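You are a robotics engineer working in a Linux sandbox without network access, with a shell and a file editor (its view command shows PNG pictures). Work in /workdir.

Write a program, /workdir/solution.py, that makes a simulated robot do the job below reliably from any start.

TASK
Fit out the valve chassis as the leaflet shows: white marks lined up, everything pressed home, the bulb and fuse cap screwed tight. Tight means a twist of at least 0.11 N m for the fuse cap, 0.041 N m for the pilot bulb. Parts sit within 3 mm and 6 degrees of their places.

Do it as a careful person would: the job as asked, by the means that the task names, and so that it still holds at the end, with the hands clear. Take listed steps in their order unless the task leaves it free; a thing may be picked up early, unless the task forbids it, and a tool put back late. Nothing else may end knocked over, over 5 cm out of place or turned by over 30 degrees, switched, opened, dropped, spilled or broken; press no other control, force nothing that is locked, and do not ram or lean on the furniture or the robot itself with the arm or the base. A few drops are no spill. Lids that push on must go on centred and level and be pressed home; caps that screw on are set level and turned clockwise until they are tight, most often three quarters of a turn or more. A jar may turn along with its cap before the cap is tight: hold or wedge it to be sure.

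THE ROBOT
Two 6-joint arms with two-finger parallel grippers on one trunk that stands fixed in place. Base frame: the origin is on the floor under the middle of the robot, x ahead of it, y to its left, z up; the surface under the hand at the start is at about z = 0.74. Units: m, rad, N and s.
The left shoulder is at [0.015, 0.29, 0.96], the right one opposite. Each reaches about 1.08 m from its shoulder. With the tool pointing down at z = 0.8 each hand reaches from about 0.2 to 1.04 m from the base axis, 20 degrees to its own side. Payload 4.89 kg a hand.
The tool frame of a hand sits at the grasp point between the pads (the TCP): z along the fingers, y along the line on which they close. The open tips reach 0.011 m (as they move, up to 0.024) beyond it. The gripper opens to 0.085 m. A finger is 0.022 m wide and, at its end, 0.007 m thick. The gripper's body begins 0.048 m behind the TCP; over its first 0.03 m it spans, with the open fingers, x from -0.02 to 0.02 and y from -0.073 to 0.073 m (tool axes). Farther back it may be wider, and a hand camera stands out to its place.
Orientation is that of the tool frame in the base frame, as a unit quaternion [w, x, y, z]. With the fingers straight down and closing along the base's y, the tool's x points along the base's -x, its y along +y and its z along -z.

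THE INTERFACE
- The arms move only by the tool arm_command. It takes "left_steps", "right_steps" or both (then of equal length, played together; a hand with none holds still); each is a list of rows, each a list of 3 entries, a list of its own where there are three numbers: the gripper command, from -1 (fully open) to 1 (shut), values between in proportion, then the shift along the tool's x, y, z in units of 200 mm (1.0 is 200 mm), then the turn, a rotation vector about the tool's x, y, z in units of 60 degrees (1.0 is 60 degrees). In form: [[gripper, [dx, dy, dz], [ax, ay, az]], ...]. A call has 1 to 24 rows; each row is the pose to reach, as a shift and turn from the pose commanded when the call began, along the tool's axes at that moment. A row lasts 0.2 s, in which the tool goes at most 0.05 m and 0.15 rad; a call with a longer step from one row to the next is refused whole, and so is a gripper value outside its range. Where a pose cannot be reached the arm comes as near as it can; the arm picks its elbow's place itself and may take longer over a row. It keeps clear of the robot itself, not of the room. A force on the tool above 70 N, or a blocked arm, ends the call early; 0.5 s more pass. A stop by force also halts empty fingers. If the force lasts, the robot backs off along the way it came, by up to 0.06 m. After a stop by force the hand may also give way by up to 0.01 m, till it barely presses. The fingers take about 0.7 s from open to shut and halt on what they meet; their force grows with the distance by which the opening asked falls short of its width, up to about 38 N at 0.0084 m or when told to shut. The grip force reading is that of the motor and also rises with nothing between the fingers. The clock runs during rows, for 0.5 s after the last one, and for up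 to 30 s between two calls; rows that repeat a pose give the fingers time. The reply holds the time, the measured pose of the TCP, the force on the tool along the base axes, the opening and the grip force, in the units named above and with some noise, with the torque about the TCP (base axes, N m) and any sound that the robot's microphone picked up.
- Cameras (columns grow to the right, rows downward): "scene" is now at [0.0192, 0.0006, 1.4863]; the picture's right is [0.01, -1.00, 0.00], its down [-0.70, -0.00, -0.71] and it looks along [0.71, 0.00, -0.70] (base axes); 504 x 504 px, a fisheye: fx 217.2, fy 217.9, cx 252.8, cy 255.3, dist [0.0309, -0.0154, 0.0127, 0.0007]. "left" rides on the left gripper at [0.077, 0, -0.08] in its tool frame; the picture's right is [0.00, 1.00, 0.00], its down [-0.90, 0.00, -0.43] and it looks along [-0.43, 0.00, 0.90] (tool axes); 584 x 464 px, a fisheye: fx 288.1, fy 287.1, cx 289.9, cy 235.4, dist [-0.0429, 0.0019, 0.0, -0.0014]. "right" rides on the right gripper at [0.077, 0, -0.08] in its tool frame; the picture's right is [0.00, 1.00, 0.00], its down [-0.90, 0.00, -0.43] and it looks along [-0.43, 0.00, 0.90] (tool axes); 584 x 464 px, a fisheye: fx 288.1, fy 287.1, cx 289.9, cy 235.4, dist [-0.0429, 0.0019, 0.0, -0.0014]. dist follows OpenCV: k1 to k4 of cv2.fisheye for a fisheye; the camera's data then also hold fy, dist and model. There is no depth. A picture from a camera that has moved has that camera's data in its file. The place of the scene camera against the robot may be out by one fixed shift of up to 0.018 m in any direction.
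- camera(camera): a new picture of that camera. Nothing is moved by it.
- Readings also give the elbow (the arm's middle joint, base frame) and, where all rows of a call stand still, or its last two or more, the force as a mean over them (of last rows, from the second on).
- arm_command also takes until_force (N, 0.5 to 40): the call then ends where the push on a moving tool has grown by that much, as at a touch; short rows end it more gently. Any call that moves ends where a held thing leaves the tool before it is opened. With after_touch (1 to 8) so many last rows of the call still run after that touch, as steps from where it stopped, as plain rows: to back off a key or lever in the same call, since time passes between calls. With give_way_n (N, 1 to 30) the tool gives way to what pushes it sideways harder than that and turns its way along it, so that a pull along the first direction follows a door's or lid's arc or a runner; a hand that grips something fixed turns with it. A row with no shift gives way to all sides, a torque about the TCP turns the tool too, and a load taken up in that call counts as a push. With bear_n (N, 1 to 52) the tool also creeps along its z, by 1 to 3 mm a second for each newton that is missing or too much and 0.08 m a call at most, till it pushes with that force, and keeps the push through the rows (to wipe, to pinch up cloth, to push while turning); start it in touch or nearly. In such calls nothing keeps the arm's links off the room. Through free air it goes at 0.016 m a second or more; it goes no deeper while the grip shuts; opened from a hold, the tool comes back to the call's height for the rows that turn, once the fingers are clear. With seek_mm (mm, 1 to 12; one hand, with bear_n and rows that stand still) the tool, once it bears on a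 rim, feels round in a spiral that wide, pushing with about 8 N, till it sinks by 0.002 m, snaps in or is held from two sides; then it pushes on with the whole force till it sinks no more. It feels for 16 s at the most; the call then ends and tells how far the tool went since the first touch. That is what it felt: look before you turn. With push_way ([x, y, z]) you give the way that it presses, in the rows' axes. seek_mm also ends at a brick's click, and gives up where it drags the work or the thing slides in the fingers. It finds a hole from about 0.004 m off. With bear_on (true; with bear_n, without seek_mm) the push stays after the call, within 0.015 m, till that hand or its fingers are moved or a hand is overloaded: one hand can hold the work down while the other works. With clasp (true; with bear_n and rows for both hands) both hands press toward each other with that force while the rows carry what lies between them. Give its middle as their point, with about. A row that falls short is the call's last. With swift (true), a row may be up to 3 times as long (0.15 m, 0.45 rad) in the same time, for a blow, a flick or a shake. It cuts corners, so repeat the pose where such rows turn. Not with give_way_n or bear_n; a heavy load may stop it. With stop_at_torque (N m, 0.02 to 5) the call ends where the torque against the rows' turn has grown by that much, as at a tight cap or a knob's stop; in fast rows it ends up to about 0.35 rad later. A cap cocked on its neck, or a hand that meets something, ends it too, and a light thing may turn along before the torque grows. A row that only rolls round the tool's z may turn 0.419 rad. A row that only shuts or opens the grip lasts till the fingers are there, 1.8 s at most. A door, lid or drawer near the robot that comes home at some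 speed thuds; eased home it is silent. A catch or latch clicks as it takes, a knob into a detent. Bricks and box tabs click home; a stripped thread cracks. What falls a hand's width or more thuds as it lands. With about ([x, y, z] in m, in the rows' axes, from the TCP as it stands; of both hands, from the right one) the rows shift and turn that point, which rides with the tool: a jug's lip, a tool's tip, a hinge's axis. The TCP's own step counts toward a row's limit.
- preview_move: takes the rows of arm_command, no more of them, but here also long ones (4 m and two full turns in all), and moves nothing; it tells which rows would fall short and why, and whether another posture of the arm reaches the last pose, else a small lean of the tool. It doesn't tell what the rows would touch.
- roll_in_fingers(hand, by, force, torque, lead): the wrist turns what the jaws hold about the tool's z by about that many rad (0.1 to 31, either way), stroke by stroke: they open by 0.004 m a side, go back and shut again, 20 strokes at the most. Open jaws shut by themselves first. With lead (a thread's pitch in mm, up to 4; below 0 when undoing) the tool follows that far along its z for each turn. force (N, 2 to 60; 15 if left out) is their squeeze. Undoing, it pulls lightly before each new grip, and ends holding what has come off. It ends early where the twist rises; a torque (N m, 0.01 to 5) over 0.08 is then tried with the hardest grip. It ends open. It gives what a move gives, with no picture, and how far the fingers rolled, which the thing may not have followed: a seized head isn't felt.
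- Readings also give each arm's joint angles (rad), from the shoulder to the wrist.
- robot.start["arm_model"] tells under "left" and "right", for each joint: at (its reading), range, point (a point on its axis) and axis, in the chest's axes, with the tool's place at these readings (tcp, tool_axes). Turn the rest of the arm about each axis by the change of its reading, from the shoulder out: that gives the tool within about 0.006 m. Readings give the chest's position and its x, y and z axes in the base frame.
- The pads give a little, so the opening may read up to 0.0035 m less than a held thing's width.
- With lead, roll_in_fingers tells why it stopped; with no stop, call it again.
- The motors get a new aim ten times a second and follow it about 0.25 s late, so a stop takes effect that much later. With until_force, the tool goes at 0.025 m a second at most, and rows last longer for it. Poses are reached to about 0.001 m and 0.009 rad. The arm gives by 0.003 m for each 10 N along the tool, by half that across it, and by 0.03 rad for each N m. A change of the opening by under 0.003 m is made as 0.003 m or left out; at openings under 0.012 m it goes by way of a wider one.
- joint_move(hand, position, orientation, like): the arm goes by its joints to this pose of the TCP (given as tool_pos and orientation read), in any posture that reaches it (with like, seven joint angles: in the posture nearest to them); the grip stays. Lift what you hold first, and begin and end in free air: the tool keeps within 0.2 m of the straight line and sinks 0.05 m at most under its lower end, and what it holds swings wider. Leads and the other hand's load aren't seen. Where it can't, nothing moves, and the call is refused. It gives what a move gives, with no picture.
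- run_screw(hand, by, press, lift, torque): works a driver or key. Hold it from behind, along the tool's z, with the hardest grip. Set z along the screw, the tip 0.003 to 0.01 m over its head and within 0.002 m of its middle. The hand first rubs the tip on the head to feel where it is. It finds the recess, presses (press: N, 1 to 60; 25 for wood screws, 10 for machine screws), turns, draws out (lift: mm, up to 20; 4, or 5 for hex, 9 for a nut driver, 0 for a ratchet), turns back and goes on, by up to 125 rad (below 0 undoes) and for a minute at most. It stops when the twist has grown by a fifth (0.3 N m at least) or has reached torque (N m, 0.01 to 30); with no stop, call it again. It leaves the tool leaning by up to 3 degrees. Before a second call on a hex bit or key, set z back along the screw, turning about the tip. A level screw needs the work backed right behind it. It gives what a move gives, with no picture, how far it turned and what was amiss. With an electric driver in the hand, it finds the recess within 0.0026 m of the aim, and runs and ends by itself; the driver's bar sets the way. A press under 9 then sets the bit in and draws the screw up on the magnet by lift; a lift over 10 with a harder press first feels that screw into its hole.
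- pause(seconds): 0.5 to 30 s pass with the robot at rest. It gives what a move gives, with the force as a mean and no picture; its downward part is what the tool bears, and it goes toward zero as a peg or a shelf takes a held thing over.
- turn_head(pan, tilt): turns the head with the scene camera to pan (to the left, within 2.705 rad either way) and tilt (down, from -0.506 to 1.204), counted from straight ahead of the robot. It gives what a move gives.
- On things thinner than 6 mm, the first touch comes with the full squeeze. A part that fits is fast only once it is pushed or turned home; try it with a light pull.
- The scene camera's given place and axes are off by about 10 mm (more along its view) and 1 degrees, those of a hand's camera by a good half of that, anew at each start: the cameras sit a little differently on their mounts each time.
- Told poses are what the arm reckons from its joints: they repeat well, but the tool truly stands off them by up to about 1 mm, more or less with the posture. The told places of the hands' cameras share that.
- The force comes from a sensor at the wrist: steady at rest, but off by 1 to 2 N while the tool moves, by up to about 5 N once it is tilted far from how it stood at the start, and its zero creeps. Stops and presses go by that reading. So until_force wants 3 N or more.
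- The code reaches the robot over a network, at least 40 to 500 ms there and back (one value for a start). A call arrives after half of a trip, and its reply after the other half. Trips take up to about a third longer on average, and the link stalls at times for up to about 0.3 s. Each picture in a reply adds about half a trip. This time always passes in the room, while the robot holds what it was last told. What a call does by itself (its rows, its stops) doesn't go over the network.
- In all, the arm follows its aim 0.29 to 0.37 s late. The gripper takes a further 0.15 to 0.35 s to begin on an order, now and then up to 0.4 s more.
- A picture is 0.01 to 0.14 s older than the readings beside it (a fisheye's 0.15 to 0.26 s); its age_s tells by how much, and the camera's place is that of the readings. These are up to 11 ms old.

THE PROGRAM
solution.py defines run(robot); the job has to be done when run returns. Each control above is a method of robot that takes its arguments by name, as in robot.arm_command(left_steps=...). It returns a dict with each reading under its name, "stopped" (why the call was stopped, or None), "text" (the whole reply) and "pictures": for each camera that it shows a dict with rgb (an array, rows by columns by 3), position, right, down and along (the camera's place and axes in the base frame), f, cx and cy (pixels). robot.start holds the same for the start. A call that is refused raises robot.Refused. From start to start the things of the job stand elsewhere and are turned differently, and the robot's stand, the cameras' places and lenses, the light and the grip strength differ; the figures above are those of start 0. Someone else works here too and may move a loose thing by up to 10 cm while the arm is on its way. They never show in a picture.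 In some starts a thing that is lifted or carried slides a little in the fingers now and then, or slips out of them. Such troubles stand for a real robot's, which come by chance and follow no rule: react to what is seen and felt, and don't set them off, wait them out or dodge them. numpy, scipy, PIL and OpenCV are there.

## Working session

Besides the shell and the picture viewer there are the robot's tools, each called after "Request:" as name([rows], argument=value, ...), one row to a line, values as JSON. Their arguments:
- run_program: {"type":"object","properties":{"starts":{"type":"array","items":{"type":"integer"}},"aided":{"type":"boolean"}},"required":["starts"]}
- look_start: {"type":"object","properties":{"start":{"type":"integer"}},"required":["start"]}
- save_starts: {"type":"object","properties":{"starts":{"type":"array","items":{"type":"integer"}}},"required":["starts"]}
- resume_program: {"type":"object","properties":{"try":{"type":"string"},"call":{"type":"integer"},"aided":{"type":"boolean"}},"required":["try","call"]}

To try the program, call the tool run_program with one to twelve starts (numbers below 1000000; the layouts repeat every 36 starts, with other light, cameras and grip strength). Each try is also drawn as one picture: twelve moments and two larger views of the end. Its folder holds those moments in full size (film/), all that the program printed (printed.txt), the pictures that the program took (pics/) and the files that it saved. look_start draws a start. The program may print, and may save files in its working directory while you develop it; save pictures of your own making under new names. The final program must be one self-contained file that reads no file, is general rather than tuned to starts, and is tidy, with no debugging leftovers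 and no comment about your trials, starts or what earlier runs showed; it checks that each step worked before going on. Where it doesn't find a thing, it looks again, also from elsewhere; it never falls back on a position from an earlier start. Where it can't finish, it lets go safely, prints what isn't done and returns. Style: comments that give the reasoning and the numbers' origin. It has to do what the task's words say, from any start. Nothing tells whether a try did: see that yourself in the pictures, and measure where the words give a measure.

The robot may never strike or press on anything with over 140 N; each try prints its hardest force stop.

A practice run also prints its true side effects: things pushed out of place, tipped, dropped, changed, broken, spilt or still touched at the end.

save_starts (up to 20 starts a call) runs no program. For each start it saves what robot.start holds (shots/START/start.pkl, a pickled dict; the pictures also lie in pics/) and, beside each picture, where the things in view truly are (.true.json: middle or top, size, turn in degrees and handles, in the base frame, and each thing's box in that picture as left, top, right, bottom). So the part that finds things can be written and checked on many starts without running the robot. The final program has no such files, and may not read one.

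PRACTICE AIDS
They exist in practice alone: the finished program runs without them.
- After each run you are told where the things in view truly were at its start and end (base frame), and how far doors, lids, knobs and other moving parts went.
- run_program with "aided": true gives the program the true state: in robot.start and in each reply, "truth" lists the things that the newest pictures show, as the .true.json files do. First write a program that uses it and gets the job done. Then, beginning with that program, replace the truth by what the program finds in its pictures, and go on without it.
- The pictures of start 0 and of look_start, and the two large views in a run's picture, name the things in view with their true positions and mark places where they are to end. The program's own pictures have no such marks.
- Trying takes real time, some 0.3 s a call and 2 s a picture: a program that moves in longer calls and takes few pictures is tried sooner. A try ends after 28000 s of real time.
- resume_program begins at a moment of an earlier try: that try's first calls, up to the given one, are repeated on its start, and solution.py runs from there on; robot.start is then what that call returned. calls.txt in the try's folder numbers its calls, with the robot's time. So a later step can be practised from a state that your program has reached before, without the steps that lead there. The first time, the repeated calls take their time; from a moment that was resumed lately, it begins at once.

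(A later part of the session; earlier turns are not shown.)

```bash
cd /workdir; cat src/50_finding.py src/75_surveying.py
```

```text
class Ground:
    """A map of the bench in 2 mm cells: the height of what a part can rest on."""
    CORNER, CELL, SIZE = np.array([0.25, -0.85]), 2 * MM, (480, 850)

    def __init__(self, things):
        self.height = np.full(self.SIZE, BENCH_TOP, np.float32)
        self.known = np.zeros(self.SIZE, np.uint8)
        solids = [(thing.T @ solid.T, solid) for thing in things for solid in thing.shape.solids
                  if thing.name in ("bench", "rack", "board", "chassis")]
        for T, solid in sorted(solids, key=lambda s: s[0][2, 3] + s[1].half[2]):
            # A little smaller than it is, so that a part beside it isn't taken to rest on it.
            rim = level(np.arange(12) * 30 * DEG) + Z if solid.radii else CORNERS[[1, 5, 7, 3]]
            rim = place(T, rim * np.maximum(solid.half - [2 * MM, 2 * MM, 0], 0))
            outline = np.rint((rim[:, :2] - self.CORNER) / self.CELL).astype(np.int32)[:, ::-1]
            cv2.fillConvexPoly(self.height, outline, float(rim[0, 2]))
            cv2.fillConvexPoly(self.known, outline, 1)

    def under(self, points):
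        cell = np.rint((points[..., :2] - self.CORNER) / self.CELL).astype(int)
        return self.height[cell[..., 0].clip(0, self.SIZE[0] - 1), cell[..., 1].clip(0, self.SIZE[1] - 1)]

    def on_chassis(self, points):
        return self.under(points) > BENCH_TOP + (DECK - 5) * MM

    def chart(self, sights, colours, lift, every, near=None):
        """Mean evidence for any of some materials at a height over each few cells, and the places of those cells."""
        rows, columns = np.mgrid[:self.SIZE[0]:every, :self.SIZE[1]:every]
        points = np.dstack([np.dstack([rows, columns]) * self.CELL + self.CORNER, self.height[rows, columns] + lift])
        wanted = self.known[rows, columns] > 0
        if near is not None:
            wanted &= norm(points[..., :2] - near[0][:2]) < near[1]
        total, count = np.zeros((2, wanted.sum()))
        for sight in sights:
            p = place(inv(sight.view.camera), points[wanted]).astype(np.float32)
            shows, odds = sight.evidence(p, np.array([[COLOUR[name]] for name in colours.split()]))
            weight = shows * np.minimum(0.3 / norm(p), 1) ** 2
            total, count = total + weight * odds.max(0), count + weight
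        chart = np.full(rows.shape, -1.0)
        chart[wanted] = (total - 0.2) / (count + 0.2)
        return chart, points


class Clue(NamedTuple):
    """How to start looking for a thing: a patch of these colours, this far along it and of this radius (mm)."""
    colours: str
    along: float
    radius: float


# In the order of search: large and plainly coloured things first, so that their pixels are
# accounted for before smaller things of like colour are looked for.
CLUES = {
    "capacitor": Clue("blue", 55, 16), "coil": Clue("copper", 49, 16), "rectifier": Clue("red", 22, 16),
    "small valve": Clue("yellow", 22, 14), "can": Clue("silver", 40, 19), "output valve": Clue("black", 22, 16),
    "tuning knob": Clue("ivory brass", 9, 16), "hood": Clue("lacquer maroon", 17, 10),
    "small knob": Clue("brown brass", 9, 12), "bulb": Clue("opal", 17, 6), "fuse cap": Clue("black", 10, 10),
    "fuse": Clue("steel", 22, 3),
}
FURNITURE = {"chassis": Clue("deck", 40, 90), "rack": Clue("wood", 20, 90), "board": Clue("wood", 16, 90),
             "leaflet": Clue("paper", 0, 60)}


def peaks(chart, points, width, count):
    smooth = ndimage.gaussian_filter(chart, width / 2)
    top = (smooth == ndimage.maximum_filter(smooth, int(2 * width) + 3)) & (smooth > -0.6)
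    return points[top][np.argsort(-smooth[top])[:count]]


def find_bench(views):
    """The bench top: the smallest rectangle round the large blue patches."""
    sights = [Sight(v, [ENDLESS_BENCH]) for v in views]
    for sight in sights:
        sight.material[sight.material == COLOUR["bench"]] = COLOUR["room"]
    chart, points = Ground([ENDLESS_BENCH]).chart(sights, "bench", 0.0, 3)
    patches, _ = ndimage.label(ndimage.binary_opening(ndimage.gaussian_filter(chart, 1) > -0.5, iterations=2))
    if not patches.any():
        return None
    sizes = np.bincount(patches[patches > 0])
    bench = points[sizes[patches] > 0.1 * sizes.max()]
    centre, size, angle = cv2.minAreaRect(bench[:, :2].astype(np.float32))
    x, y = np.array(size) / 2 / MM
    return Thing("bench", Shape(box("bench", (-x, x), (-y, y), (-30, 0))),
                 pose([*centre, BENCH_TOP], turn(Z * angle * DEG)))


ENDLESS_BENCH = Thing("bench", Shape(box("bench", (-500, 2000), (-2000, 2000), (-300, 0))), pose(Z * BENCH_TOP))


def upright(x):
    """Pose on the bench from x, y and heading."""
    return pose(np.insert(x[..., :2], 2, BENCH_TOP, -1), turn(x[..., 2:3] * Z))


def find_furniture(sights, ground, name):
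    """The best upright pose of a large thing, or None."""
    shape, clue = SHAPES[name], FURNITURE[name]

    # The leaflet is read from the robot's side; the square boards repeat each quarter turn.
    headings = np.arange(*{"leaflet": (-45, 46), "chassis": (0, 360)}.get(name, (0, 90)), 15) * DEG
    chart, points = ground.chart(sights, clue.colours, clue.along * MM, 5)
    starts = []
    for spot in peaks(chart, points, clue.radius / 10, 4):
        wide = 0.21 if name == "leaflet" else 0.03
        xs = np.stack(grid(*(c + np.arange(-wide, wide + MM, 0.03) for c in spot[:2]), headings), 1)
        values = merit(sights, shape, upright(xs), 400)
        starts += [xs[i] for i in np.argsort(-values)[:2]]
        starts.append(starts[-2] + [0, 0, np.pi * (name == "chassis")])
    found = [climb(lambda x: merit(sights, shape, upright(x), 500), x, [0.02, 0.02, 0.12], 5) for x in starts]
    if not found:
        return None
    x = found[np.argmax(merit(sights, shape, upright(np.array(found)), 2000))]
    # The sockets repeat each 62 mm along the chassis, so a pose that is one socket off fits rather well too.
    steps = (0, -0.062, 0.062) if name == "chassis" else (0,)
    found = upright(np.array([climb(lambda x: merit(sights, shape, upright(x), 2000), x + step * level(x[2]),
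                                    [0.006, 0.006, 0.04], 6) for step in steps]))
    T = found[np.argmax(merit(sights, shape, found, 3000))]
    return Thing(name, shape, T) if likeness(sights, shape, T)[0] > 0.2 else None


UPRIGHT = np.cos(13 * DEG)  # nothing comes to rest at a smaller lean than this


def swung(name, T, x):
    """The part at T, shifted by x[:3] and turned about its clue by a heading, a pitch and a roll."""
    pivot = pose(Z * CLUES[name].along * MM)
    T = T @ pivot
    across = unit(np.cross(Z, T[..., :3, 2] + 1e-9 * X))
    R = turn(x[..., 3:4] * Z) @ turn(x[..., 4:5] * across) @ T[..., :3, :3] @ turn(x[..., 5:6] * Z)
    return pose(T[..., :3, 3] + x[..., :3], R) @ inv(pivot)


def headroom(name, ground, T):
    """How far the part could be let down before it meets the ground."""
    points = place(T, SHAPES[name].hull)
    return (points[..., 2] - ground.under(points)).min(-1)


def rested(name, ground, T):
    return pose(np.multiply.outer(-headroom(name, ground, T), Z)) @ T


def lies_plainly(name, ground, T):
    """Whether the part stands on an end, or lies flat on the ground, rather than leaning on something."""
    return abs(T[2, 2]) > UPRIGHT or abs(T[2, 2]) < 0.12 and abs(headroom(name, ground, T)) < 3 * MM


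def slopes(name, T):
    """Whether a plainly lying part may have a slope: a plug has, for its base and its body differ in width."""
    return KINDS[name].pins > 0 and abs(T[2, 2]) < 0.9


def settled(name, ground, T):
    """A part that lies plainly, made exactly level or upright and let down: the pictures tell that less well."""
    if not slopes(name, T):
        slope = np.arcsin(np.clip(T[2, 2], -1, 1))
        T = swung(name, T, np.eye(6)[4] * (slope - np.round(T[2, 2]) * np.pi / 2))
    # What stands lower than the ground may stand in a hole.
    return rested(name, ground, T) if 0 < headroom(name, ground, T) < 4 * MM or abs(T[2, 2]) < 0.9 else T


def fitness(sights, ground, name, T, samples, plainly):
    """The merit of each pose, less what speaks against a part's coming to rest so."""
    shape = SHAPES[name]
    worth = merit(sights, shape, T, samples)
    if plainly:
        # Things come to lie with their weight low: each 0.4 mm of height costs a hundredth of the merit.
        doubt = (T[:, 2, 3] + 0.45 * length_of(name) * T[:, 2, 2]) / 0.04 * (np.abs(T[:, 2, 2]) < 0.99).all()
    else:
        points = place(T, shape.skin[0][:100])
        doubt = 4 * np.mean(points[..., 2] < ground.under(points) - MM, 1)
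    return worth - np.abs(worth).max() * doubt


def adjusted(sights, ground, name, T, scale, samples, plainly):
    """The pose near T whose colours fit the sights best; if plainly, one that lies low on the ground."""
    T = settled(name, ground, T) if plainly else T
    tilted, reach = abs(T[2, 2]) < 0.99, (CLUES[name].radius / 4 + 1) * MM
    spread = scale * np.array([reach, reach, reach * (not plainly), 0.2, 0.15, 0.15 * (name == "coil")])
    spread[3:5] *= [tilted or name == "coil", slopes(name, T) or not plainly]

    def poses(x):
        return rested(name, ground, swung(name, T, x)) if plainly and tilted else swung(name, T, x)

    return poses(climb(lambda x: fitness(sights, ground, name, poses(x), samples, plainly), np.zeros(6), spread,
                       5 if plainly else 7, 36))


class Find(NamedTuple):
    """A part's pose, with what speaks for it."""
    T: np.ndarray
    like: float  # see likeness
    pixels: float
    around: float  # see halo
    support: float  # the share of its outline that lies on edges
    chance: float  # how likely a part is to come to rest so

    @property
    def worth(self):
        return self.like - 0.7 * max(self.around + 0.5, 0)

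    def rank(self, name):
        radius = CLUES[name].radius
        if self.worth < 0.5 or self.pixels < 8 * radius:
            return 0.0
        return ((self.like - 0.4 * self.around) * min(self.pixels, 400 * radius) ** 0.25
                * (0.3 + self.support) * self.chance
                * (0.7 if name == "fuse cap" and self.T[2, 2] < -0.9 else 1.0))


def weighed(sights, name, T, support=0.0, chance=1.0):
    return Find(T, *likeness(sights, SHAPES[name], T), halo(sights, SHAPES[name], T), support, chance)


def sharpened(sights, ground, name, T):
    """The pose near T that fits the part's edges; T itself where they are unclear."""
    plainly, pivot = lies_plainly(name, ground, T), pose(Z * length_of(name) / 2)
    T = settled(name, ground, T) if plainly else T

    def changed(x):
        return pose(x[:3] + (T @ pivot)[:3, 3], turn(x[3:]) @ T[:3, :3]) @ inv(pivot)

    tilt = 0.1 if not plainly else 0.02 if slopes(name, T) else 1e-3
    near = [t for t in sights[0].things if t.name not in ("bench", "hand", "link") and t.gap(T[:3, 3], 0.15) < 0.15]
    spread = [1.5 * MM, 1.5 * MM, (0.2 if plainly else 1.5) * MM, tilt, tilt, 0.05]
    fit = fit_edges([s.view for s in sights], SHAPES[name], lambda x, view: (view.camera, changed(x)),
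                    spread, 1, (4, 2.5, 1.5), 2 * MM, near)
    support = fit.support.mean()
    T = changed(fit.x) if support > 0.4 else T
    # What leans needs a prop above its lowest point, though that may be a part that isn't found yet.
    points = place(T, SHAPES[name].hull)
    propped = any(t.gap(points[points[:, 2] > points[:, 2].min() + 0.01], 0.01).min(initial=1) < 3 * MM for t in near)
    return weighed(sights, name, T, support, 1.0 if plainly else 0.85 if propped else 0.65)


def slid_to_edges(sights, ground, name, find):
    """A shadow passes for a plug's black base, so a lying plug's edges are also tried farther along its axis."""
    if not slopes(name, find.T) or find.support > 0.6:
        return find
    shifts = np.array([-15, -10, -5, 5, 10, 15]) * MM
    return best_of(name, [find] + [sharpened(sights, ground, name, find.T @ pose(Z * s)) for s in shifts]) or find


def best_at(sights, ground, name, spot):
    """The likeliest pose of a part whose clue is at the spot, or None."""
    shape, clue, finds = SHAPES[name], CLUES[name], []

    def attitudes(pitches, lifts=(0,)):
        pitch, heading, lift, along = grid(pitches, np.arange(0, 360, 22.5), lifts, [1, 0.6, 1.4])
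        return (pose(spot + np.outer(lift, Z)) @ spin(Z, heading * DEG) @ spin(Y, pitch * DEG)
                @ pose(-np.outer(along * clue.along * MM, Z)))

    plain = rested(name, ground, attitudes([90, 0, 180]))
    if KINDS[name].pins and ground.under(spot) > BENCH_TOP + 0.01:
        # It may also stand with its pins in one of the rack's holes.
        plain = np.vstack([plain, pose(-Z * KINDS[name].pins * MM) @ rested(name, ground, attitudes([0]))])
    for tries, plainly in ((plain, True), (attitudes([30, 50, 70, 110, 130], (0, 0.01)), False)):
        values, along = fitness(sights, ground, name, tries, 150, plainly), tries[:, :3, 2]
        for _ in range(3):
            best = values.argmax()
            values[along @ along[best] > 0.6] = -np.inf
            T = adjusted(sights, ground, name, tries[best], 1, 200, plainly)
            if likeness(sights, shape, T)[0] < 0.3:
                break
            finds.append(sharpened(sights, ground, name, adjusted(sights, ground, name, T, 0.4, 600, plainly)))
        if plainly and best_of(name, finds):
            finds.append(slid_to_edges(sights, ground, name, best_of(name, finds)))
    # The chassis's own fittings have the colours of many a part, so there the edges have to fit as well.
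    least = 0.4 * ground.on_chassis(spot)
    return best_of(name, [find for find in finds if find.support >= least and has_room(name, find.T, sights[0].things)])


def best_of(name, finds):
    return max((find for find in finds if find and find.rank(name) > 0), key=lambda find: find.rank(name), default=None)


def fuse_in_well(sights, ground):
    """The fuse is thin and dull, so it is first looked for in its board's well, at each quarter turn of the board."""
    finds = []
    for board in (thing for thing in sights[0].things if thing.name == "board"):
        for T in board.T @ spin(Z, np.arange(4) * 90 * DEG) @ pose(FUSE_WELL):
            near = nearest(sights, T[:3, 3])
            if near:
                finds.append(sharpened(near, ground, "fuse", adjusted(near, ground, "fuse", T, 0.7, 600, True)))
    return best_of("fuse", finds)


def nearest(sights, spot):
    return sorted((s for s in sights if s.faces(spot)), key=lambda s: norm(s.eye - spot))[:4]


def has_room(name, T, things):
    """Two things can't be in one place. Pins and the board are left out, as holes and wells aren't in the shapes.

    The fuse is as thin as a knob's shaft, so its axis is tested in place of its skin."""
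    skin = SHAPES[name].skin[0][:200]
    points, depth = (skin * Z, 1.5 * MM) if name == "fuse" else (skin[skin[:, 2] > KINDS[name].pins * MM], 3 * MM)
    return not any(np.mean(t.gap(place(T, points), 0.0) < -depth) > 0.05 for t in things if t.name != "board")


def find_parts(sights, ground, name, count, near, also_on_chassis):
    """Up to count parts of this kind. Each is entered in the sights, so that nothing is found twice."""
    size = CLUES[name].radius * MM
    every, found, best = 1 if size < 8 * MM else 2, [], {}
    while len(found) < count:
        find = fuse_in_well(sights, ground) if name == "fuse" else None
        if find is None:
            # Of a can that stands on the bench little shows but its upper end.
            for colours, lift in [(CLUES[name].colours, size)] + [("sheen", length_of(name))] * (name == "can"):
                chart, points = ground.chart(sights, colours, lift, every, near)
                spots = peaks(chart, points, size / (every * ground.CELL), 2 * (count - len(found)) + 4)
                for spot in spots[also_on_chassis | ~ground.on_chassis(spots)] - Z * (lift - size):
                    if tuple(spot) not in best and nearest(sights, spot):
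                        best[tuple(spot)] = best_at(nearest(sights, spot), ground, name, spot)
            find = best_of(name, best.values())
        if find is None:
            break
        found.append(Thing(name, SHAPES[name], find.T))
        for sight in sights:
            sight.add(found[-1], 1.5 * MM)
        # A part just found changes what is left to explain around it.
        best = {spot: find for spot, find in best.items() if found[-1].gap(np.array(spot), 1.0) > length_of(name)}
    return found


def moved(T, x):
    """A standing thing's pose, shifted by x[:3] and turned about its own upright by x[3]."""
    return pose(x[..., :3]) @ T @ spin(Z, x[..., 3])


def fitted_upright(views, thing, things, spread=(0.003, 0.003, 1e-5, 0.03), slide=3):
    """A standing thing's pose by its edges, and the share of them that the views bear out."""
    fit = fit_edges(views, thing.shape, lambda x, view: (view.camera, moved(thing.T, x)), spread, slide,
                    others=[t for t in things if t is not thing and t.name != "bench"])
    return moved(thing.T, fit.x), fit.support.mean()


def calibrate(views, chassis):
    """The true mount of one hand's camera, and the chassis as that arm reckons it, from rolled views.

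    A camera may sit 15 mm off its told place, which is some 20 pixels here: so the first slide is long."""
    mount, T = inv(views[0].tool) @ views[0].camera, chassis.T
    for slide, reaches in ((28, (8, 6)), (8, (5, 3)), (2, (3, 2, 1.5))):
        fit = fit_edges(views, chassis.shape, lambda x, view: (view.tool @ mount @ nudge(x[4:]), moved(T, x)),
                        [0.006, 0.006, 0.0001, 0.03] + [0.006] * 3 + [0.01] * 3, slide, reaches)
        mount, T = mount @ nudge(fit.x[4:]), moved(T, fit.x)
    return mount, T, fit.support


# ---------------------------------------------------------------- keeping track of the bench

class Surveyor(Mover):
    """Finds the bench and what is on it, and keeps that knowledge fresh."""

    def __init__(self, robot):
        super().__init__(robot)
        self.chassis, self.ground = None, None
        self.loose, self.fitted = [], []  # parts that lie about, and those on the chassis; all are in things as well
        self.wanted = Counter(name for name, _ in JOB)  # how many of each kind aren't fitted yet
        self.strays = set()  # the kinds that may lie on the chassis: once one was held, or wasn't found elsewhere

    def forget(self, part):
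        self.loose.remove(part)
        self.things.remove(part)

    def get_bearings(self):
        """Find the bench, the chassis and the leaflet from well in front of where things stand."""
        views = [self.view_of(hand, self.robot.start["pictures"][hand.name]) for hand in self.hands]
        for x, y, z in ((0.52, 0.17, 1.05), (0.55, 0.35, 1.12), (0.6, 0.17, 1.15)):
            self.travel({h: pose([x, y * SIDE[h.name], z], axes(X / 5 - Z, -X)) for h in self.hands})
            views += [self.look(hand) for hand in self.hands]
            bench = find_bench(views)
            if bench is None:
                continue
            things = [bench]
            for name in ("chassis", "leaflet"):
                things.append(find_furniture([Sight(v, things) for v in views], Ground(things), name))
                if things[-1] is None:
                    break
            else:
                self.chassis, things[2].shape, self.things = things[1], LEAFLET_STAND, things
                return views
        raise Trouble("the chassis and the leaflet aren't both to be seen")

    def rolled_views(self, hand):
        """Views of the chassis for finding a camera's mount.

        Four differ by a roll of the wrist alone, which shows where the camera is from the tool's
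        axis. Two more, over the chassis's ends, tell a turned camera from a turned chassis."""
        centre = self.chassis.T[:3, 3] + Z * (SOCKET_TOP + 5) * MM
        slant, heading, distance = grid(np.arange(0, 41, 10) * DEG, np.arange(12) * 30 * DEG, [0.125, 0.16])
        away = level(heading) * np.sin(slant)[:, None] + np.outer(np.cos(slant), Z)
        q = inverse(hand.name, pose(centre + away * distance[:, None], axes(-away, -X)))
        q = np.repeat(q[:, None], 4, 1)
        q[..., 5] = np.array([-135, -45, 45, 135]) * DEG
        tools = forward(hand.name, np.nan_to_num(q, nan=3.0))[0]
        best = first_good(ranked(hand.strain(tools).mean(1) + slant + distance), lambda batch: np.array(
            [hand.at(swept(T)).gaps(self.things, 0.04).min() > 0.03 for T in tools[batch]]), batch=1)
        if best is None:
            raise Trouble(f"the {hand.name} hand can't get over the chassis")
        self.travel({hand: tools[best, 0]})
        views = [self.look(hand)]
        for tool in tools[best, 1:]:
            self.roll_to(hand, tool)
            views.append(self.look(hand))
        for end in (-0.12, 0.12):
            views += self.look_at({hand: centre + end * self.chassis.T[:3, 0] + Z * 0.01}, 0.2)
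        return views

    def roll_to(self, hand, tool):
        """Rows that only roll may be three times as long as others."""
        angle = turn_of(inv(hand.aim) @ tool)[2]
        count = int(abs(angle) / 0.35) + 1
        if not self.play({hand: hand.aim @ spin(Z, angle * np.arange(1, count + 1) / count)}, hold=2):
            raise Trouble("stopped in a roll: " + self.halt)

    def look_at(self, points, distance, shun=()):
        """A view of each hand's point; both at once where the arms leave each other room."""
        goals = {hand: self.vantage(hand, point, distance, shun) for hand, point in points.items()}
        goals = {hand: T for hand, T in goals.items() if T is not None}
        together = len(goals) == 2 and self.clearance([goals[h][None] for h in self.hands])[0] > 0.012
        views = []
        for group in [goals] if together else [{hand: T} for hand, T in goals.items()]:
            self.travel(group)
            views += [self.look(hand) for hand in group]
        return views

    def calibrate_cameras(self, earlier):
        """Find each camera's true mount, and bring both arms to one frame: that of the chassis they both see."""
        seen, views = {}, list(earlier)
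        for hand in self.hands:
            for _ in range(3):
                own = self.rolled_views(hand)
                mount, seen[hand], support = calibrate(own, self.chassis)
                if support.mean() > 0.68:
                    break
                self.chassis.T = self.chassis_in(own).T
            else:
                raise Trouble(f"the {hand.name} camera's pictures don't fit the chassis")
            hand.mount, self.chassis.T, views = mount, seen[hand], views + own
        self.chassis.T = between(*seen.values(), [0.5])[0]
        self.chassis.T[2, 3] = BENCH_TOP
        for hand in self.hands:
            hand.offset = self.chassis.T[:3, 3] - seen[hand][:3, 3]
            hand.aim = pose(hand.offset) @ hand.aim
            for view in views:
                if view.hand == hand.name:
                    view.camera = pose(hand.offset) @ view.tool @ hand.mount
        return views

    def chassis_in(self, views):
        things = [t for t in self.things if t.name in ("bench", "leaflet")]
        chassis = find_furniture([Sight(v, things) for v in views], Ground(things), "chassis")
        if chassis is None:
            raise Trouble("the chassis isn't to be seen")
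        return chassis

    def check_chassis(self):
        """See whether the chassis still stands where it did; if not, find it anew, with all that is on it."""
        hand = next(hand for hand in self.hands if not hand.part)
        views = []
        for end in (-0.1, 0.1):
            views += self.look_at({hand: place(self.chassis.T, np.array([[end, -0.03, 0.05]]))[0]}, 0.3)
        T, support = fitted_upright(views, self.chassis, self.things)
        if support < 0.45:
            found = self.chassis_in(views)
            carried = [Thing(t.name, t.shape, found.T @ inv(self.chassis.T) @ t.T) for t in self.fitted]
            T, support = fitted_upright(views, found, carried)
        if support < 0.45:
            raise Trouble("the chassis can't be made out")
        move = T @ inv(self.chassis.T)
        if norm(T[:3, 3] - self.chassis.T[:3, 3]) > 2 * MM or norm(turn_of(move)) > 0.7 * DEG:
            for thing in [self.chassis] + self.fitted:
                thing.T = move @ thing.T
            self.ground = Ground(self.things)

    def sweep(self, shift=(0, 0)):
        """Views from above of all the bench within reach of the chassis: they overlap by about half."""
        centre = self.chassis.T[:3, 3] + [*shift, 0.01]
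        views = []
        for x, y in ((-0.15, 0.17), (-0.13, 0.4), (0.03, 0.42), (0.17, 0.4), (0.17, 0.22), (0.02, 0.22), (0.15, 0.06)):
            views += self.look_at({h: centre + [x, y * SIDE[h.name], 0] for h in self.hands}, 0.25)
        return views

    def survey(self):
        views = self.calibrate_cameras(self.get_bearings())
        close = self.sweep()
        self.things[0] = find_bench(views[:4] + close) or self.things[0]
        sights = [Sight(v, self.things) for v in close + views[-12::2]]
        for name in ("rack", "board"):
            thing = find_furniture(sights, Ground(self.things[:2]), name)
            if thing:
                thing.T = fitted_upright([s.view for s in sights if norm(s.eye - thing.middle) < 0.33], thing,
                                         self.things)[0]
                self.things.append(thing)
                for sight in sights:
                    sight.add(thing, 0.5 * MM)
        self.ground = Ground(self.things)
        self.find_missing(sights)

    def find_missing(self, sights, near=None):
        held = [hand.part for hand in self.hands if hand.part]
        missing = self.wanted - Counter(part.name for part in self.loose + held)
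        for name in CLUES:
            if missing[name]:
                found = find_parts(sights, self.ground, name, missing[name], near, name in self.strays)
                self.loose += found
                self.things += found

    def refresh(self, views, point, radius=0.11):
        """Check the loose parts near the point against fresh views; look there for those that are missing."""
        if not views:
            return
        near = [part for part in self.loose if norm(part.middle - point) < radius]
        near.sort(key=lambda part: -part.middle[2])  # the tall ones may hide the low ones
        sights = [Sight(v, [t for t in self.things if t not in near]) for v in views]
        for part in near:
            # A part that these views hardly show is left as it was; so is a leaning one that is still there.
            find = weighed(sights, part.name, part.T)
            if find.pixels > 0.12 * part.shape.skin[3] * (290 / 0.2) ** 2:
                if lies_plainly(part.name, self.ground, part.T):
                    find = weighed(sights, part.name, adjusted(sights, self.ground, part.name, part.T, 0.5, 600, True))
                if find.worth < 0.5:
                    self.forget(part)
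                    continue
                part.T = find.T
            for sight in sights:
                sight.add(part, 1.5 * MM)
        self.find_missing(sights, (point, radius + 0.1))

    def look_over(self, point):
        """Look at a place on the bench from two sides, and take in what lies there now."""
        point, views = np.append(point[:2], self.ground.under(point) + 0.02), []
        hand = self.hands[int(point[1] < 0)]
        hand = self.other(hand) if hand.part else hand
        for _ in range(2):
            views += self.look_at({hand: point}, 0.24, shun=[v.camera[:3, 3] for v in views])
        self.refresh(views, point, 0.17)

    def search(self):
        """Go over the whole bench again, from other places than before, and find all loose parts anew."""
        views = self.sweep(RANDOM.uniform(-0.06, 0.06, 2))
        for part in list(self.loose):
            self.forget(part)
        self.find_missing([Sight(v, self.things) for v in views])
```

```bash
cd /workdir; cat src/60_moving.py src/70_grasps.py
```

```text
# ---------------------------------------------------------------- moving

class Trouble(Exception):
    """A step didn't work; the text says what was seen or felt."""


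class Arm:
    """An arm at each of a stack of tool poses, as points and balls, to test its gaps."""

    def __init__(self, name, tools, opening, load=None, fine=True):
        self.tools, self.shapes = tools, [(gripper(opening), np.eye(4))] + ([load] if load else [])
        points = np.vstack([place(T, shape.hull if fine else shape.skin[0][:250]) for shape, T in self.shapes])
        self.points = place(tools, points)
        # Only the finger tips are known to a millimetre; farther back the hand gets up to 3 mm more.
        self.padding = np.clip((-points[:, 2] - 10 * MM) / 10, 0, 3 * MM)
        q = inverse(name, tools)
        self.reached = room_in_joints(q) > -0.05
        links = forward(name, np.nan_to_num(q, nan=1.0))[1]
        self.balls = np.concatenate([np.linspace(a, b, n, axis=1) for (a, b, _), n in zip(links, BALLS)], 1)
        self.radii = np.repeat([radius for _, _, radius in links], BALLS)

    def gaps(self, things, within=0.02):
        """The gap to each thing (first axis) at each pose."""
        gaps = np.full((len(things) + 1, len(self.tools)), within)
        for points, radii in ((self.points, self.padding), (self.balls, self.radii)):
            low, high = points.min((0, 1)), points.max((0, 1))
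            for row, thing in zip(gaps, things):
                size = norm(thing.shape.highs.max(0) - thing.shape.lows.min(0)) / 2
                if norm(np.clip(thing.middle, low, high) - thing.middle) < size + within + radii.max():
                    row[:] = np.minimum(row, (thing.gap(points, within + radii.max()) - radii).min(1))
        return np.where(self.reached, gaps, -1.0)

    def gap_to(self, other, within=0.02):
        """The gap to the other arm at each pair of poses."""
        gap = (norm(self.balls[:, :, None] - other.balls[:, None]) - self.radii[:, None] - other.radii).min((1, 2))
        for a, b in ((self, other), (other, self)):
            for shape, T in a.shapes:
                frame = inv(a.tools @ T)
                gap = np.minimum(gap, shape.gap(place(frame, b.points), within).min(1))
                gap = np.minimum(gap, (shape.gap(place(frame, b.balls), within + b.radii.max()) - b.radii).min(1))
        return gap


BALLS = (6, 3, 9, 4, 5, 4)  # along each link
ROW_SHIFT, ROW_TURN = 0.046, 0.138  # a row may go 0.05 m and 0.15 rad
GUARD = 6  # N: well over the 2 N by which the force reading wanders in a move
TRAVEL_GAP = 0.018


def first_good(order, test, most=300, batch=12):
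    """The first index of that order that passes the test, which takes them by batches."""
    for start in range(0, min(len(order), most), batch):
        good = test(order[start:start + batch])
        if good.any():
            return order[start + good.argmax()]
    return None


def ranked(costs):
    return np.argsort(costs)[:np.isfinite(costs).sum()]


class Hand:
    def __init__(self, name, start):
        self.name, self.offset = name, np.zeros(3)  # offset: from this arm's reckoning to the common frame
        self.read(start)
        self.aim, self.asked = self.tool, FULL_OPENING
        told = start["pictures"][name]
        self.mount = inv(self.tool) @ pose(told["position"], axes(told["along"], np.array(told["right"])))
        self.part, self.grip = None, None  # what it holds, and that thing's pose in the tool's frame
        self.measured = None  # the opening at which that pose was measured
        self.fresh = False  # whether that pose is still the one in which the part stood upright on the bench
        self.way_out = None  # while it is in among things: the pose in free air that it came from
        self.rest = pose([0.48, 0.5 * SIDE[name], 1.02], axes(-Z, -X))

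    def read(self, reply):
        w, *xyz = reply[self.name + "_orientation"]
        self.tool = pose(reply[self.name + "_tool_pos"] + self.offset, Rotation.from_quat([*xyz, w]).as_matrix())
        self.opening = reply[self.name + "_width"]
        self.force, self.torque = (np.array(reply[f"{self.name}_wrist_{k}"]) for k in ("force", "torque"))

    def at(self, tools, fine=False):
        """This arm as it is now, but at these tool poses."""
        if self.part:
            return Arm(self.name, tools, self.opening, (self.part.shape, self.grip), fine)
        return Arm(self.name, tools, max(self.opening, self.asked), None, fine)

    def body(self):
        """The hand and the arm as things that may hide others."""
        links = forward(self.name, np.nan_to_num(inverse(self.name, self.tool), nan=1.0))[1]
        return [Thing("hand", gripper(self.opening), self.tool)] + [
            Thing("link", Shape(rod("robot", (-15, norm(b - a) / MM + 15), radius / MM)),
                  pose(a, axes(b - a, np.array([0.3, 0.5, 0.8])))) for a, b, radius in links]

    def eyeing(self, eyes, aways, rolls):
        """Tool poses whose camera looks from the eyes back along these directions, over its own fingers."""
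        return pose(eyes, axes(-aways, Z)) @ spin(Z, rolls) @ spin(X, -12 * DEG) @ inv(self.mount)

    def strain(self, tools):
        """What it costs to go to these poses: a little for the way, more near the joints' limits."""
        q = inverse(self.name, tools)
        room = room_in_joints(q)
        way = np.abs(q - np.nan_to_num(inverse(self.name, self.aim))) @ [1, 1, 1, 1, 1, 0.5]
        return np.where(room > 0, 0.04 * way + np.maximum(1 - room / 0.2, 0) ** 2 / 2, np.inf)


class Mover:
    """Moves both arms among the things that it knows of."""

    def __init__(self, robot):
        self.robot, self.reply = robot, robot.start
        self.halt = None  # why the last move was stopped
        self.snapped = False  # whether a snap has been heard since this was last cleared
        self.hands = [Hand(name, robot.start) for name in SIDE]
        self.things = [ENDLESS_BENCH]
        self.doubtful = []  # places where things may no longer be as they were seen

    def other(self, hand):
        return self.hands[hand is self.hands[0]]

    def note(self, reply):
        self.reply, self.snapped = reply, self.snapped or "snap" in reply["text"]
        for hand in self.hands:
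            hand.read(reply)

    def play(self, paths, hold=0, **options):
        """Take each hand through its poses, one a row, and hold the last. False if the call was stopped."""
        paths = {hand: np.concatenate([path] + [path[-1:]] * hold) for hand, path in paths.items()}
        while len(next(iter(paths.values()))):
            rows = {hand: inv(hand.aim) @ path[:24] for hand, path in paths.items()}
            # A rotation vector jumps at half a turn, so a call ends before that.
            count = min(int(np.cumprod(norm(turn_of(r)) < 2.6).sum()) for r in rows.values())
            steps = {hand.name + "_steps": [[1 - 2 * hand.asked / FULL_OPENING, (T[:3, 3] / 0.2).round(6).tolist(),
                                             (turn_of(T) / (60 * DEG)).round(6).tolist()] for T in r[:count]]
                     for hand, r in rows.items()}
            self.note(self.robot.arm_command(**steps, **options))
            # Rows count from the commanded pose. Where the robot has changed that by itself, or has
            # had time to settle on it, the measured pose stands for it.
            self.halt = self.reply["stopped"] or ("out of reach" in self.reply["text"] and "a pose was out of reach")
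            settled = hold >= 2 and all(len(path) == count for path in paths.values())
            for hand, path in paths.items():
                hand.aim = hand.tool if self.halt or settled else path[count - 1]
            self.notice_losses()
            if self.halt:
                return False
            paths = {hand: path[count:] for hand, path in paths.items()}
        return True

    def notice_losses(self):
        """Jaws that are told to shut do so once the part has left them; it takes them a moment."""
        for hand in self.hands:
            if hand.part and self.halt and "force" not in self.halt:
                self.note(self.robot.pause(seconds=1.5))
            if hand.part and hand.opening < 1.5 * MM:
                name, hand.part = hand.part.name, None
                self.doubtful.append(place(hand.tool, hand.grip[None, :3, 3])[0])
                raise Trouble(f"the {name} left the {hand.name} hand")

    def glide(self, hand, goal, step=ROW_SHIFT, turn_step=ROW_TURN, **options):
        """Go straight to a pose."""
        way = inv(hand.aim) @ goal
        count = int(max(norm(way[:3, 3]) / step, norm(turn_of(way)) / turn_step)) + 1
        return self.play({hand: between(hand.aim, goal, np.arange(1, count + 1) / count)}, **options)

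    def stay(self, hand, rows):
        self.play({hand: hand.aim[None]}, hold=rows)

    def set_jaws(self, hand, opening):
        hand.asked = float(np.clip(opening, 0, FULL_OPENING))
        self.stay(hand, 0)

    def leg(self, a, b, least):
        """Tool poses of both arms between two postures (2 x 6 joint angles), at most a row apart."""
        shares = np.linspace(0, 1, 41)
        for _ in range(2):
            tools = [forward(h.name, q0 + np.outer(shares, q1 - q0))[0] for h, q0, q1 in zip(self.hands, a, b)]
            ways = np.array([inv(T[:-1]) @ T[1:] for T in tools])
            rows = np.maximum(norm(ways[..., :3, 3]) / ROW_SHIFT, norm(turn_of(ways)) / ROW_TURN).max(0)
            done = np.concatenate([[0], np.cumsum(rows + 1e-9)])
            shares = np.interp(np.linspace(0, done[-1], int(done[-1] * least) + 2), done, shares)
        return tools

    def clearance(self, tools):
        left, right = (hand.at(T) for hand, T in zip(self.hands, tools))
        return np.min([*left.gaps(self.things), *right.gaps(self.things), left.gap_to(right)], 0)

    def route(self, start, end):
        """Postures from start to end with a clear way from each to the next, or None."""
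        def tools_at(q):
            return [forward(hand.name, angles[None])[0] for hand, angles in zip(self.hands, q)]

        def clear(a, b):
            gaps = self.clearance(self.leg(a, b, 1.5))
            # An end that lies nearer to something may keep that gap for the first few rows.
            ramp = 3 * MM * np.maximum(np.arange(len(gaps)) - 2, 0) - 1.5 * MM
            wanted = [ramp + (max(gap, 3 * MM) if q is start or q is end else 1.0)
                      for q, gap in ((a, gaps[0]), (b, gaps[-1]))]
            return np.all((gaps >= np.minimum(np.minimum(wanted[0], wanted[1][::-1]), TRAVEL_GAP))[int(a is start):])

        def changed(q, change):
            new = np.array([inverse(h.name, change(h, T[0])) for h, T in zip(self.hands, tools_at(q))])
            return np.where(room_in_joints(new)[:, None] > 0, new, q)

        def stops():
            """First the obvious ones: one arm after the other, higher up, drawn back, at rest. Then any near a way."""
            rest = np.array([inverse(hand.name, hand.rest) for hand in self.hands])
            yield from np.array([[start[0], end[1]], [end[0], start[1]]])
            for shift in np.array([[0, 0, 0.07], [-0.03, 0.06, 0.1], [-0.1, 0.1, 0.15]]):
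                for q in ((start + end) / 2, start, end):
                    yield changed(q, lambda hand, T: pose(shift * [1, SIDE[hand.name], 1]) @ T)
                    yield changed(q, lambda hand, T: backed(T, shift[2]))
            yield rest
            for tree in ways * 150:
                base = tree[RANDOM.integers(len(tree))][-1]
                q = base + RANDOM.random((2, 1)) ** 3 * (rest - base) + RANDOM.normal(0, 0.1, (2, 6))
                yield np.clip(q, JOINT_LOW, JOINT_HIGH)

        if clear(start, end):
            return [start, end]
        # Two trees of clear ways grow from the ends until a stop joins them.
        ways = ([[start]], [[end]])
        for stop in stops():
            if self.clearance(tools_at(stop))[0] < TRAVEL_GAP:
                continue
            for tree in ways:
                near = tree[:1] + sorted(tree[1:], key=lambda way: norm((way[-1] - stop).ravel()))[:2]
                tree += itertools.islice((way + [stop] for way in near if clear(way[-1], stop)), 1)
            out, back = (tree[-1] for tree in ways)
            if out[-1] is back[-1]:
                return out + back[-2::-1]
        return None

    def loosen(self, hand):
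        """No route begins at the very end of the reach, or in touch with a thing: feel a short way out, upward."""
        if hand.at(hand.aim[None]).gaps(self.things).min() > 0:
            return
        steps = RANDOM.normal(0, [0.02] * 3 + [0.05] * 3, (400, 6))
        steps[:, 2] = np.abs(steps[:, 2])
        tools = pose(steps[:, :3]) @ hand.aim @ pose(R=turn(steps[:, 3:]))
        costs = hand.strain(tools) + 20 * norm(steps[:, :2]) + 2 * norm(steps[:, 3:])
        best = first_good(ranked(costs), lambda batch: hand.at(tools[batch]).gaps(self.things).min(0) > 0.005)
        if best is not None:
            self.glide(hand, tools[best], step=0.01, until_force=GUARD)

    def travel(self, goals, hold=2):
        """Through free air to these tool poses; a hand without a goal goes to its resting place."""
        for hand in self.hands:
            self.loosen(hand)
        goals = [goals.get(hand, hand.rest) for hand in self.hands]
        start = np.array([inverse(hand.name, hand.aim) for hand in self.hands])
        end = np.array([inverse(hand.name, T) for hand, T in zip(self.hands, goals)])
        postures = self.route(start, end) if np.isfinite([start, end]).all() else None
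        if postures is None:
            raise Trouble("no clear way for the arms")
        for hand in self.hands:
            hand.way_out = None
        # Each leg begins with the end of the one before: a row of rest, so that no corner is cut.
        paths = np.concatenate([self.leg(a, b, 1) for a, b in zip(postures, postures[1:])], 1)[:, 1:]
        if not self.play(dict(zip(self.hands, paths)), hold):
            raise Trouble("stopped on the way: " + self.halt)

    def look(self, hand):
        picture = self.robot.camera(camera=hand.name)["pictures"][hand.name]
        return self.view_of(hand, picture)

    def view_of(self, hand, picture):
        other = self.other(hand)
        return View(picture, hand.name, hand.tool, hand.mount, hand.body()[:1] + other.body(), other.tool)

    def vantage(self, hand, point, distance, shun=()):
        """A tool pose whose camera sees the point from above, but not from the shunned places; or None."""
        slant, heading, roll, farther = grid(np.arange(5, 60, 15) * DEG, *[np.arange(12) * 30 * DEG] * 2, [1, 1.3, 1.7])
        away = level(heading) * np.sin(slant)[:, None] + np.outer(np.cos(slant), Z)
        eyes = point + away * distance * farther[:, None]
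        # The fingers fill the picture's lower part, so the point is put 15 degrees above its middle.
        tools = pose(eyes, axes(-away, level(roll))) @ spin(X, -15 * DEG) @ inv(hand.mount)
        costs = hand.strain(tools) + slant + 2 * np.log(farther)
        for eye in shun:
            costs += 4 * np.maximum(0.6 - angle_between(away, eye - point), 0)
        for hiding in ([t for t in self.things if t.gap(point, MM) > 0], []):
            best = first_good(ranked(costs), lambda batch: (hand.at(tools[batch]).gaps(self.things).min(0) > 0.015) & [
                unhidden(eye, point[None], hiding, [])[0] for eye in eyes[batch]])
            if best is not None:
                return tools[best]
        return None


# ---------------------------------------------------------------- grasps
# A grasp is the tool's pose in the part's frame.

PAD_HALF_WIDTH, PAD_LENGTH = 0.011, 0.0375


@lru_cache(maxsize=None)
def profile(name):
    """Places along the part, a millimetre apart, and its half width at each."""
    stations = np.arange(0.5 * MM, length_of(name), MM)
    radii = np.zeros(len(stations))
    for solid in SHAPES[name].solids:
        z = stations - solid.T[2, 3]
        radii = np.maximum(radii, (np.abs(z) <= solid.half[2]) * (solid.radius(z) if solid.radii else solid.half[0]))
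    return stations, radii


def endwise(grasps):
    """Whether the jaws close along the part's axis, not across it. That serves only to get it away from a wall."""
    return np.abs(grasps[..., 2, 1]) > 0.9


def pinch(name, grasps, tips=None):
    """For each grasp: the width between the pads, and the length of the line along which they hold.

    tips: how far the finger tips stand beyond the grasps' origins, if not as at the part's usual width."""
    stations, radii = profile(name)
    p = place(inv(grasps), np.outer(stations, Z))
    depth = (tip_reach(2 * np.median(radii)) if tips is None else tips) - p[..., 2]
    beyond = np.stack([np.abs(p[..., 0]) - PAD_HALF_WIDTH, np.maximum(-depth, depth - PAD_LENGTH)], -1)
    # A slice whose middle is beyond the pads may still meet them farther out, where it is thinner.
    out = (np.maximum(beyond - MM, 0) / (np.abs(grasps[..., None, 2, 2::-2]) + 0.01)).max(-1)
    radius = np.sqrt(np.maximum(radii ** 2 - out ** 2, 0)).max(-1)
    # The pads give by over a millimetre, so they also hold what is that much thinner. Pins are no handle.
    holding = (beyond.max(-1) < -MM) & (radii > radius[..., None] - 1.3 * MM) & (stations > KINDS[name].pins * MM)
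    return np.where(endwise(grasps), length_of(name), 2 * radius), holding.sum(-1) * MM


def askew(name, grasps):
    """How much wider the square coil is between jaws that stand askew to its faces, which are 24 mm wide."""
    return (name == "coil") * 0.024 * (np.abs(grasps[..., :2, 1]).sum(-1) - 1)


def shakiness(name, grasps):
    """What a grasp costs for holding the part over less than the wanted length."""
    held = pinch(name, grasps)[1] / (KINDS[name].hold * MM)
    return np.where(held > 0.35, 2.5 * np.maximum(1 - held, 0) ** 2, np.inf)


def lean_of(grasps):
    return angle_between(grasps[..., :3, 2], -Z)


class Grasps:
    """The usable grasps of one kind of part, all from its +x side; turning them about its axis gives the rest."""

    def __init__(self, name):
        kind, length = KINDS[name], length_of(name)
        short = length < 0.04
        # The pads may overhang a short part's end, to leave the more of it to the other hand.
        stations = np.arange(-5 * MM, length + 6 * MM, 2 * MM) if short else np.arange(2 * MM, length, 5 * MM)
        bites = np.unique(np.round(np.array([2, 4.5, 7, 10, 14, 19]).clip(0, profile(name)[1].max() / MM + 8))) * MM
        across = [0, np.pi], [0]
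        sides = grid(np.arange(30, 151, 15) * DEG, stations, bites, *across)
        # Along the axis, and nearly so, the depth alone matters: from the top, and from the foot.
        depths = np.array(kind.depths) * MM
        tops = grid(np.array([0, 10, 20, 30, 40]) * DEG, length - depths + 3 * MM, [3 * MM], *across)
        if name == "bulb":
            # Two hands can hardly share its glass. The pads' corner, 4.8 mm past its axis and 18 mm from its foot,
            # takes it from the bench at a slant with which it can go straight to its holder.
            lean, twist, aside = grid(np.array([35, 45, 55]) * DEG, *across)
            bite = (4.8 * MM - PAD_HALF_WIDTH * np.cos(lean)) / np.sin(lean)
            station = 18 * MM + bite * np.cos(lean) - PAD_HALF_WIDTH * np.sin(lean)
            tops = np.hstack([tops, [lean, station, bite, twist, aside]])
        feet = grid(np.array([180, 165]) * DEG, depths + kind.pins * MM - 3 * MM, [3 * MM], *across)
        ends = grid([np.pi / 2], [length / 2] if short else [], bites[:2], [np.pi / 2, -np.pi / 2],
                    np.arange(-9, 10, 3) * MM)
        lean, station, bite, twist, aside = np.concatenate([tops, feet, sides, ends], 1)
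        z = -np.outer(np.sin(lean), X) - np.outer(np.cos(lean), Z)
        at_tips = pose(np.outer(station, Z) + z * bite[:, None] + np.outer(aside, Y), axes(z, np.cross(Y, z)))
        at_tips = at_tips @ spin(Z, twist)
        width = pinch(name, at_tips, 0.0)[0]
        tools = at_tips @ pose(np.outer(-tip_reach(width), Z))
        # Where the hand is: the stretch of the axis that it keeps the other hand from, and whether the part fits in.
        palm, (low, high) = np.zeros(len(tools)), np.zeros((2, len(tools)))
        for w in np.unique(np.round(width / (2 * MM))):
            rows = np.round(width / (2 * MM)) == w
            points = place(tools[rows], gripper(2 * w * MM + 4 * MM).hull)
            palm[rows] = SHAPES[name].gap(points, 0.01).min(1)
            near = norm(points[..., :2]) < w * MM + 0.016
            low[rows], high[rows] = np.where(near, points[..., 2], 1).min(1), np.where(near, points[..., 2], -1).max(1)
        # Off its middle, a part's weight twists it in the jaws; a shallow bite or a thin end lets it squirt out.
        final = np.arange(len(tools)) < len(tops[0])
        shallow = np.interp(bite, [2 * MM, 4 * MM, 9 * MM], [1.6, 0.33, 0]) * (np.sin(lean) > 0.7) * ~final
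        cost = (shakiness(name, tools) + 5 * np.abs(station - length / 2) * np.sin(lean) + 50 * np.abs(aside)
                + shallow + 0.5 * (width < 1.5 * profile(name)[1].max()))
        keep = np.isfinite(cost) & (palm > 0)
        self.tools, self.width, self.cost, self.low, self.high = (a[keep] for a in (tools, width, cost, low, high))
        self.final = final[keep]  # the grasps with which it can be put in
        self.rolls = np.arange(0, 360, 90 if name == "coil" else 15) * DEG

    def all_round(self, rows=True, rolls=None):
        """These rows at every roll: the grasps, and the row of each."""
        row, roll = grid(np.flatnonzero(np.broadcast_to(rows, len(self.tools))), self.rolls if rolls is None else rolls)
        return spin(Z, roll) @ self.tools[row], row


grasps_of = lru_cache(maxsize=None)(Grasps)
```

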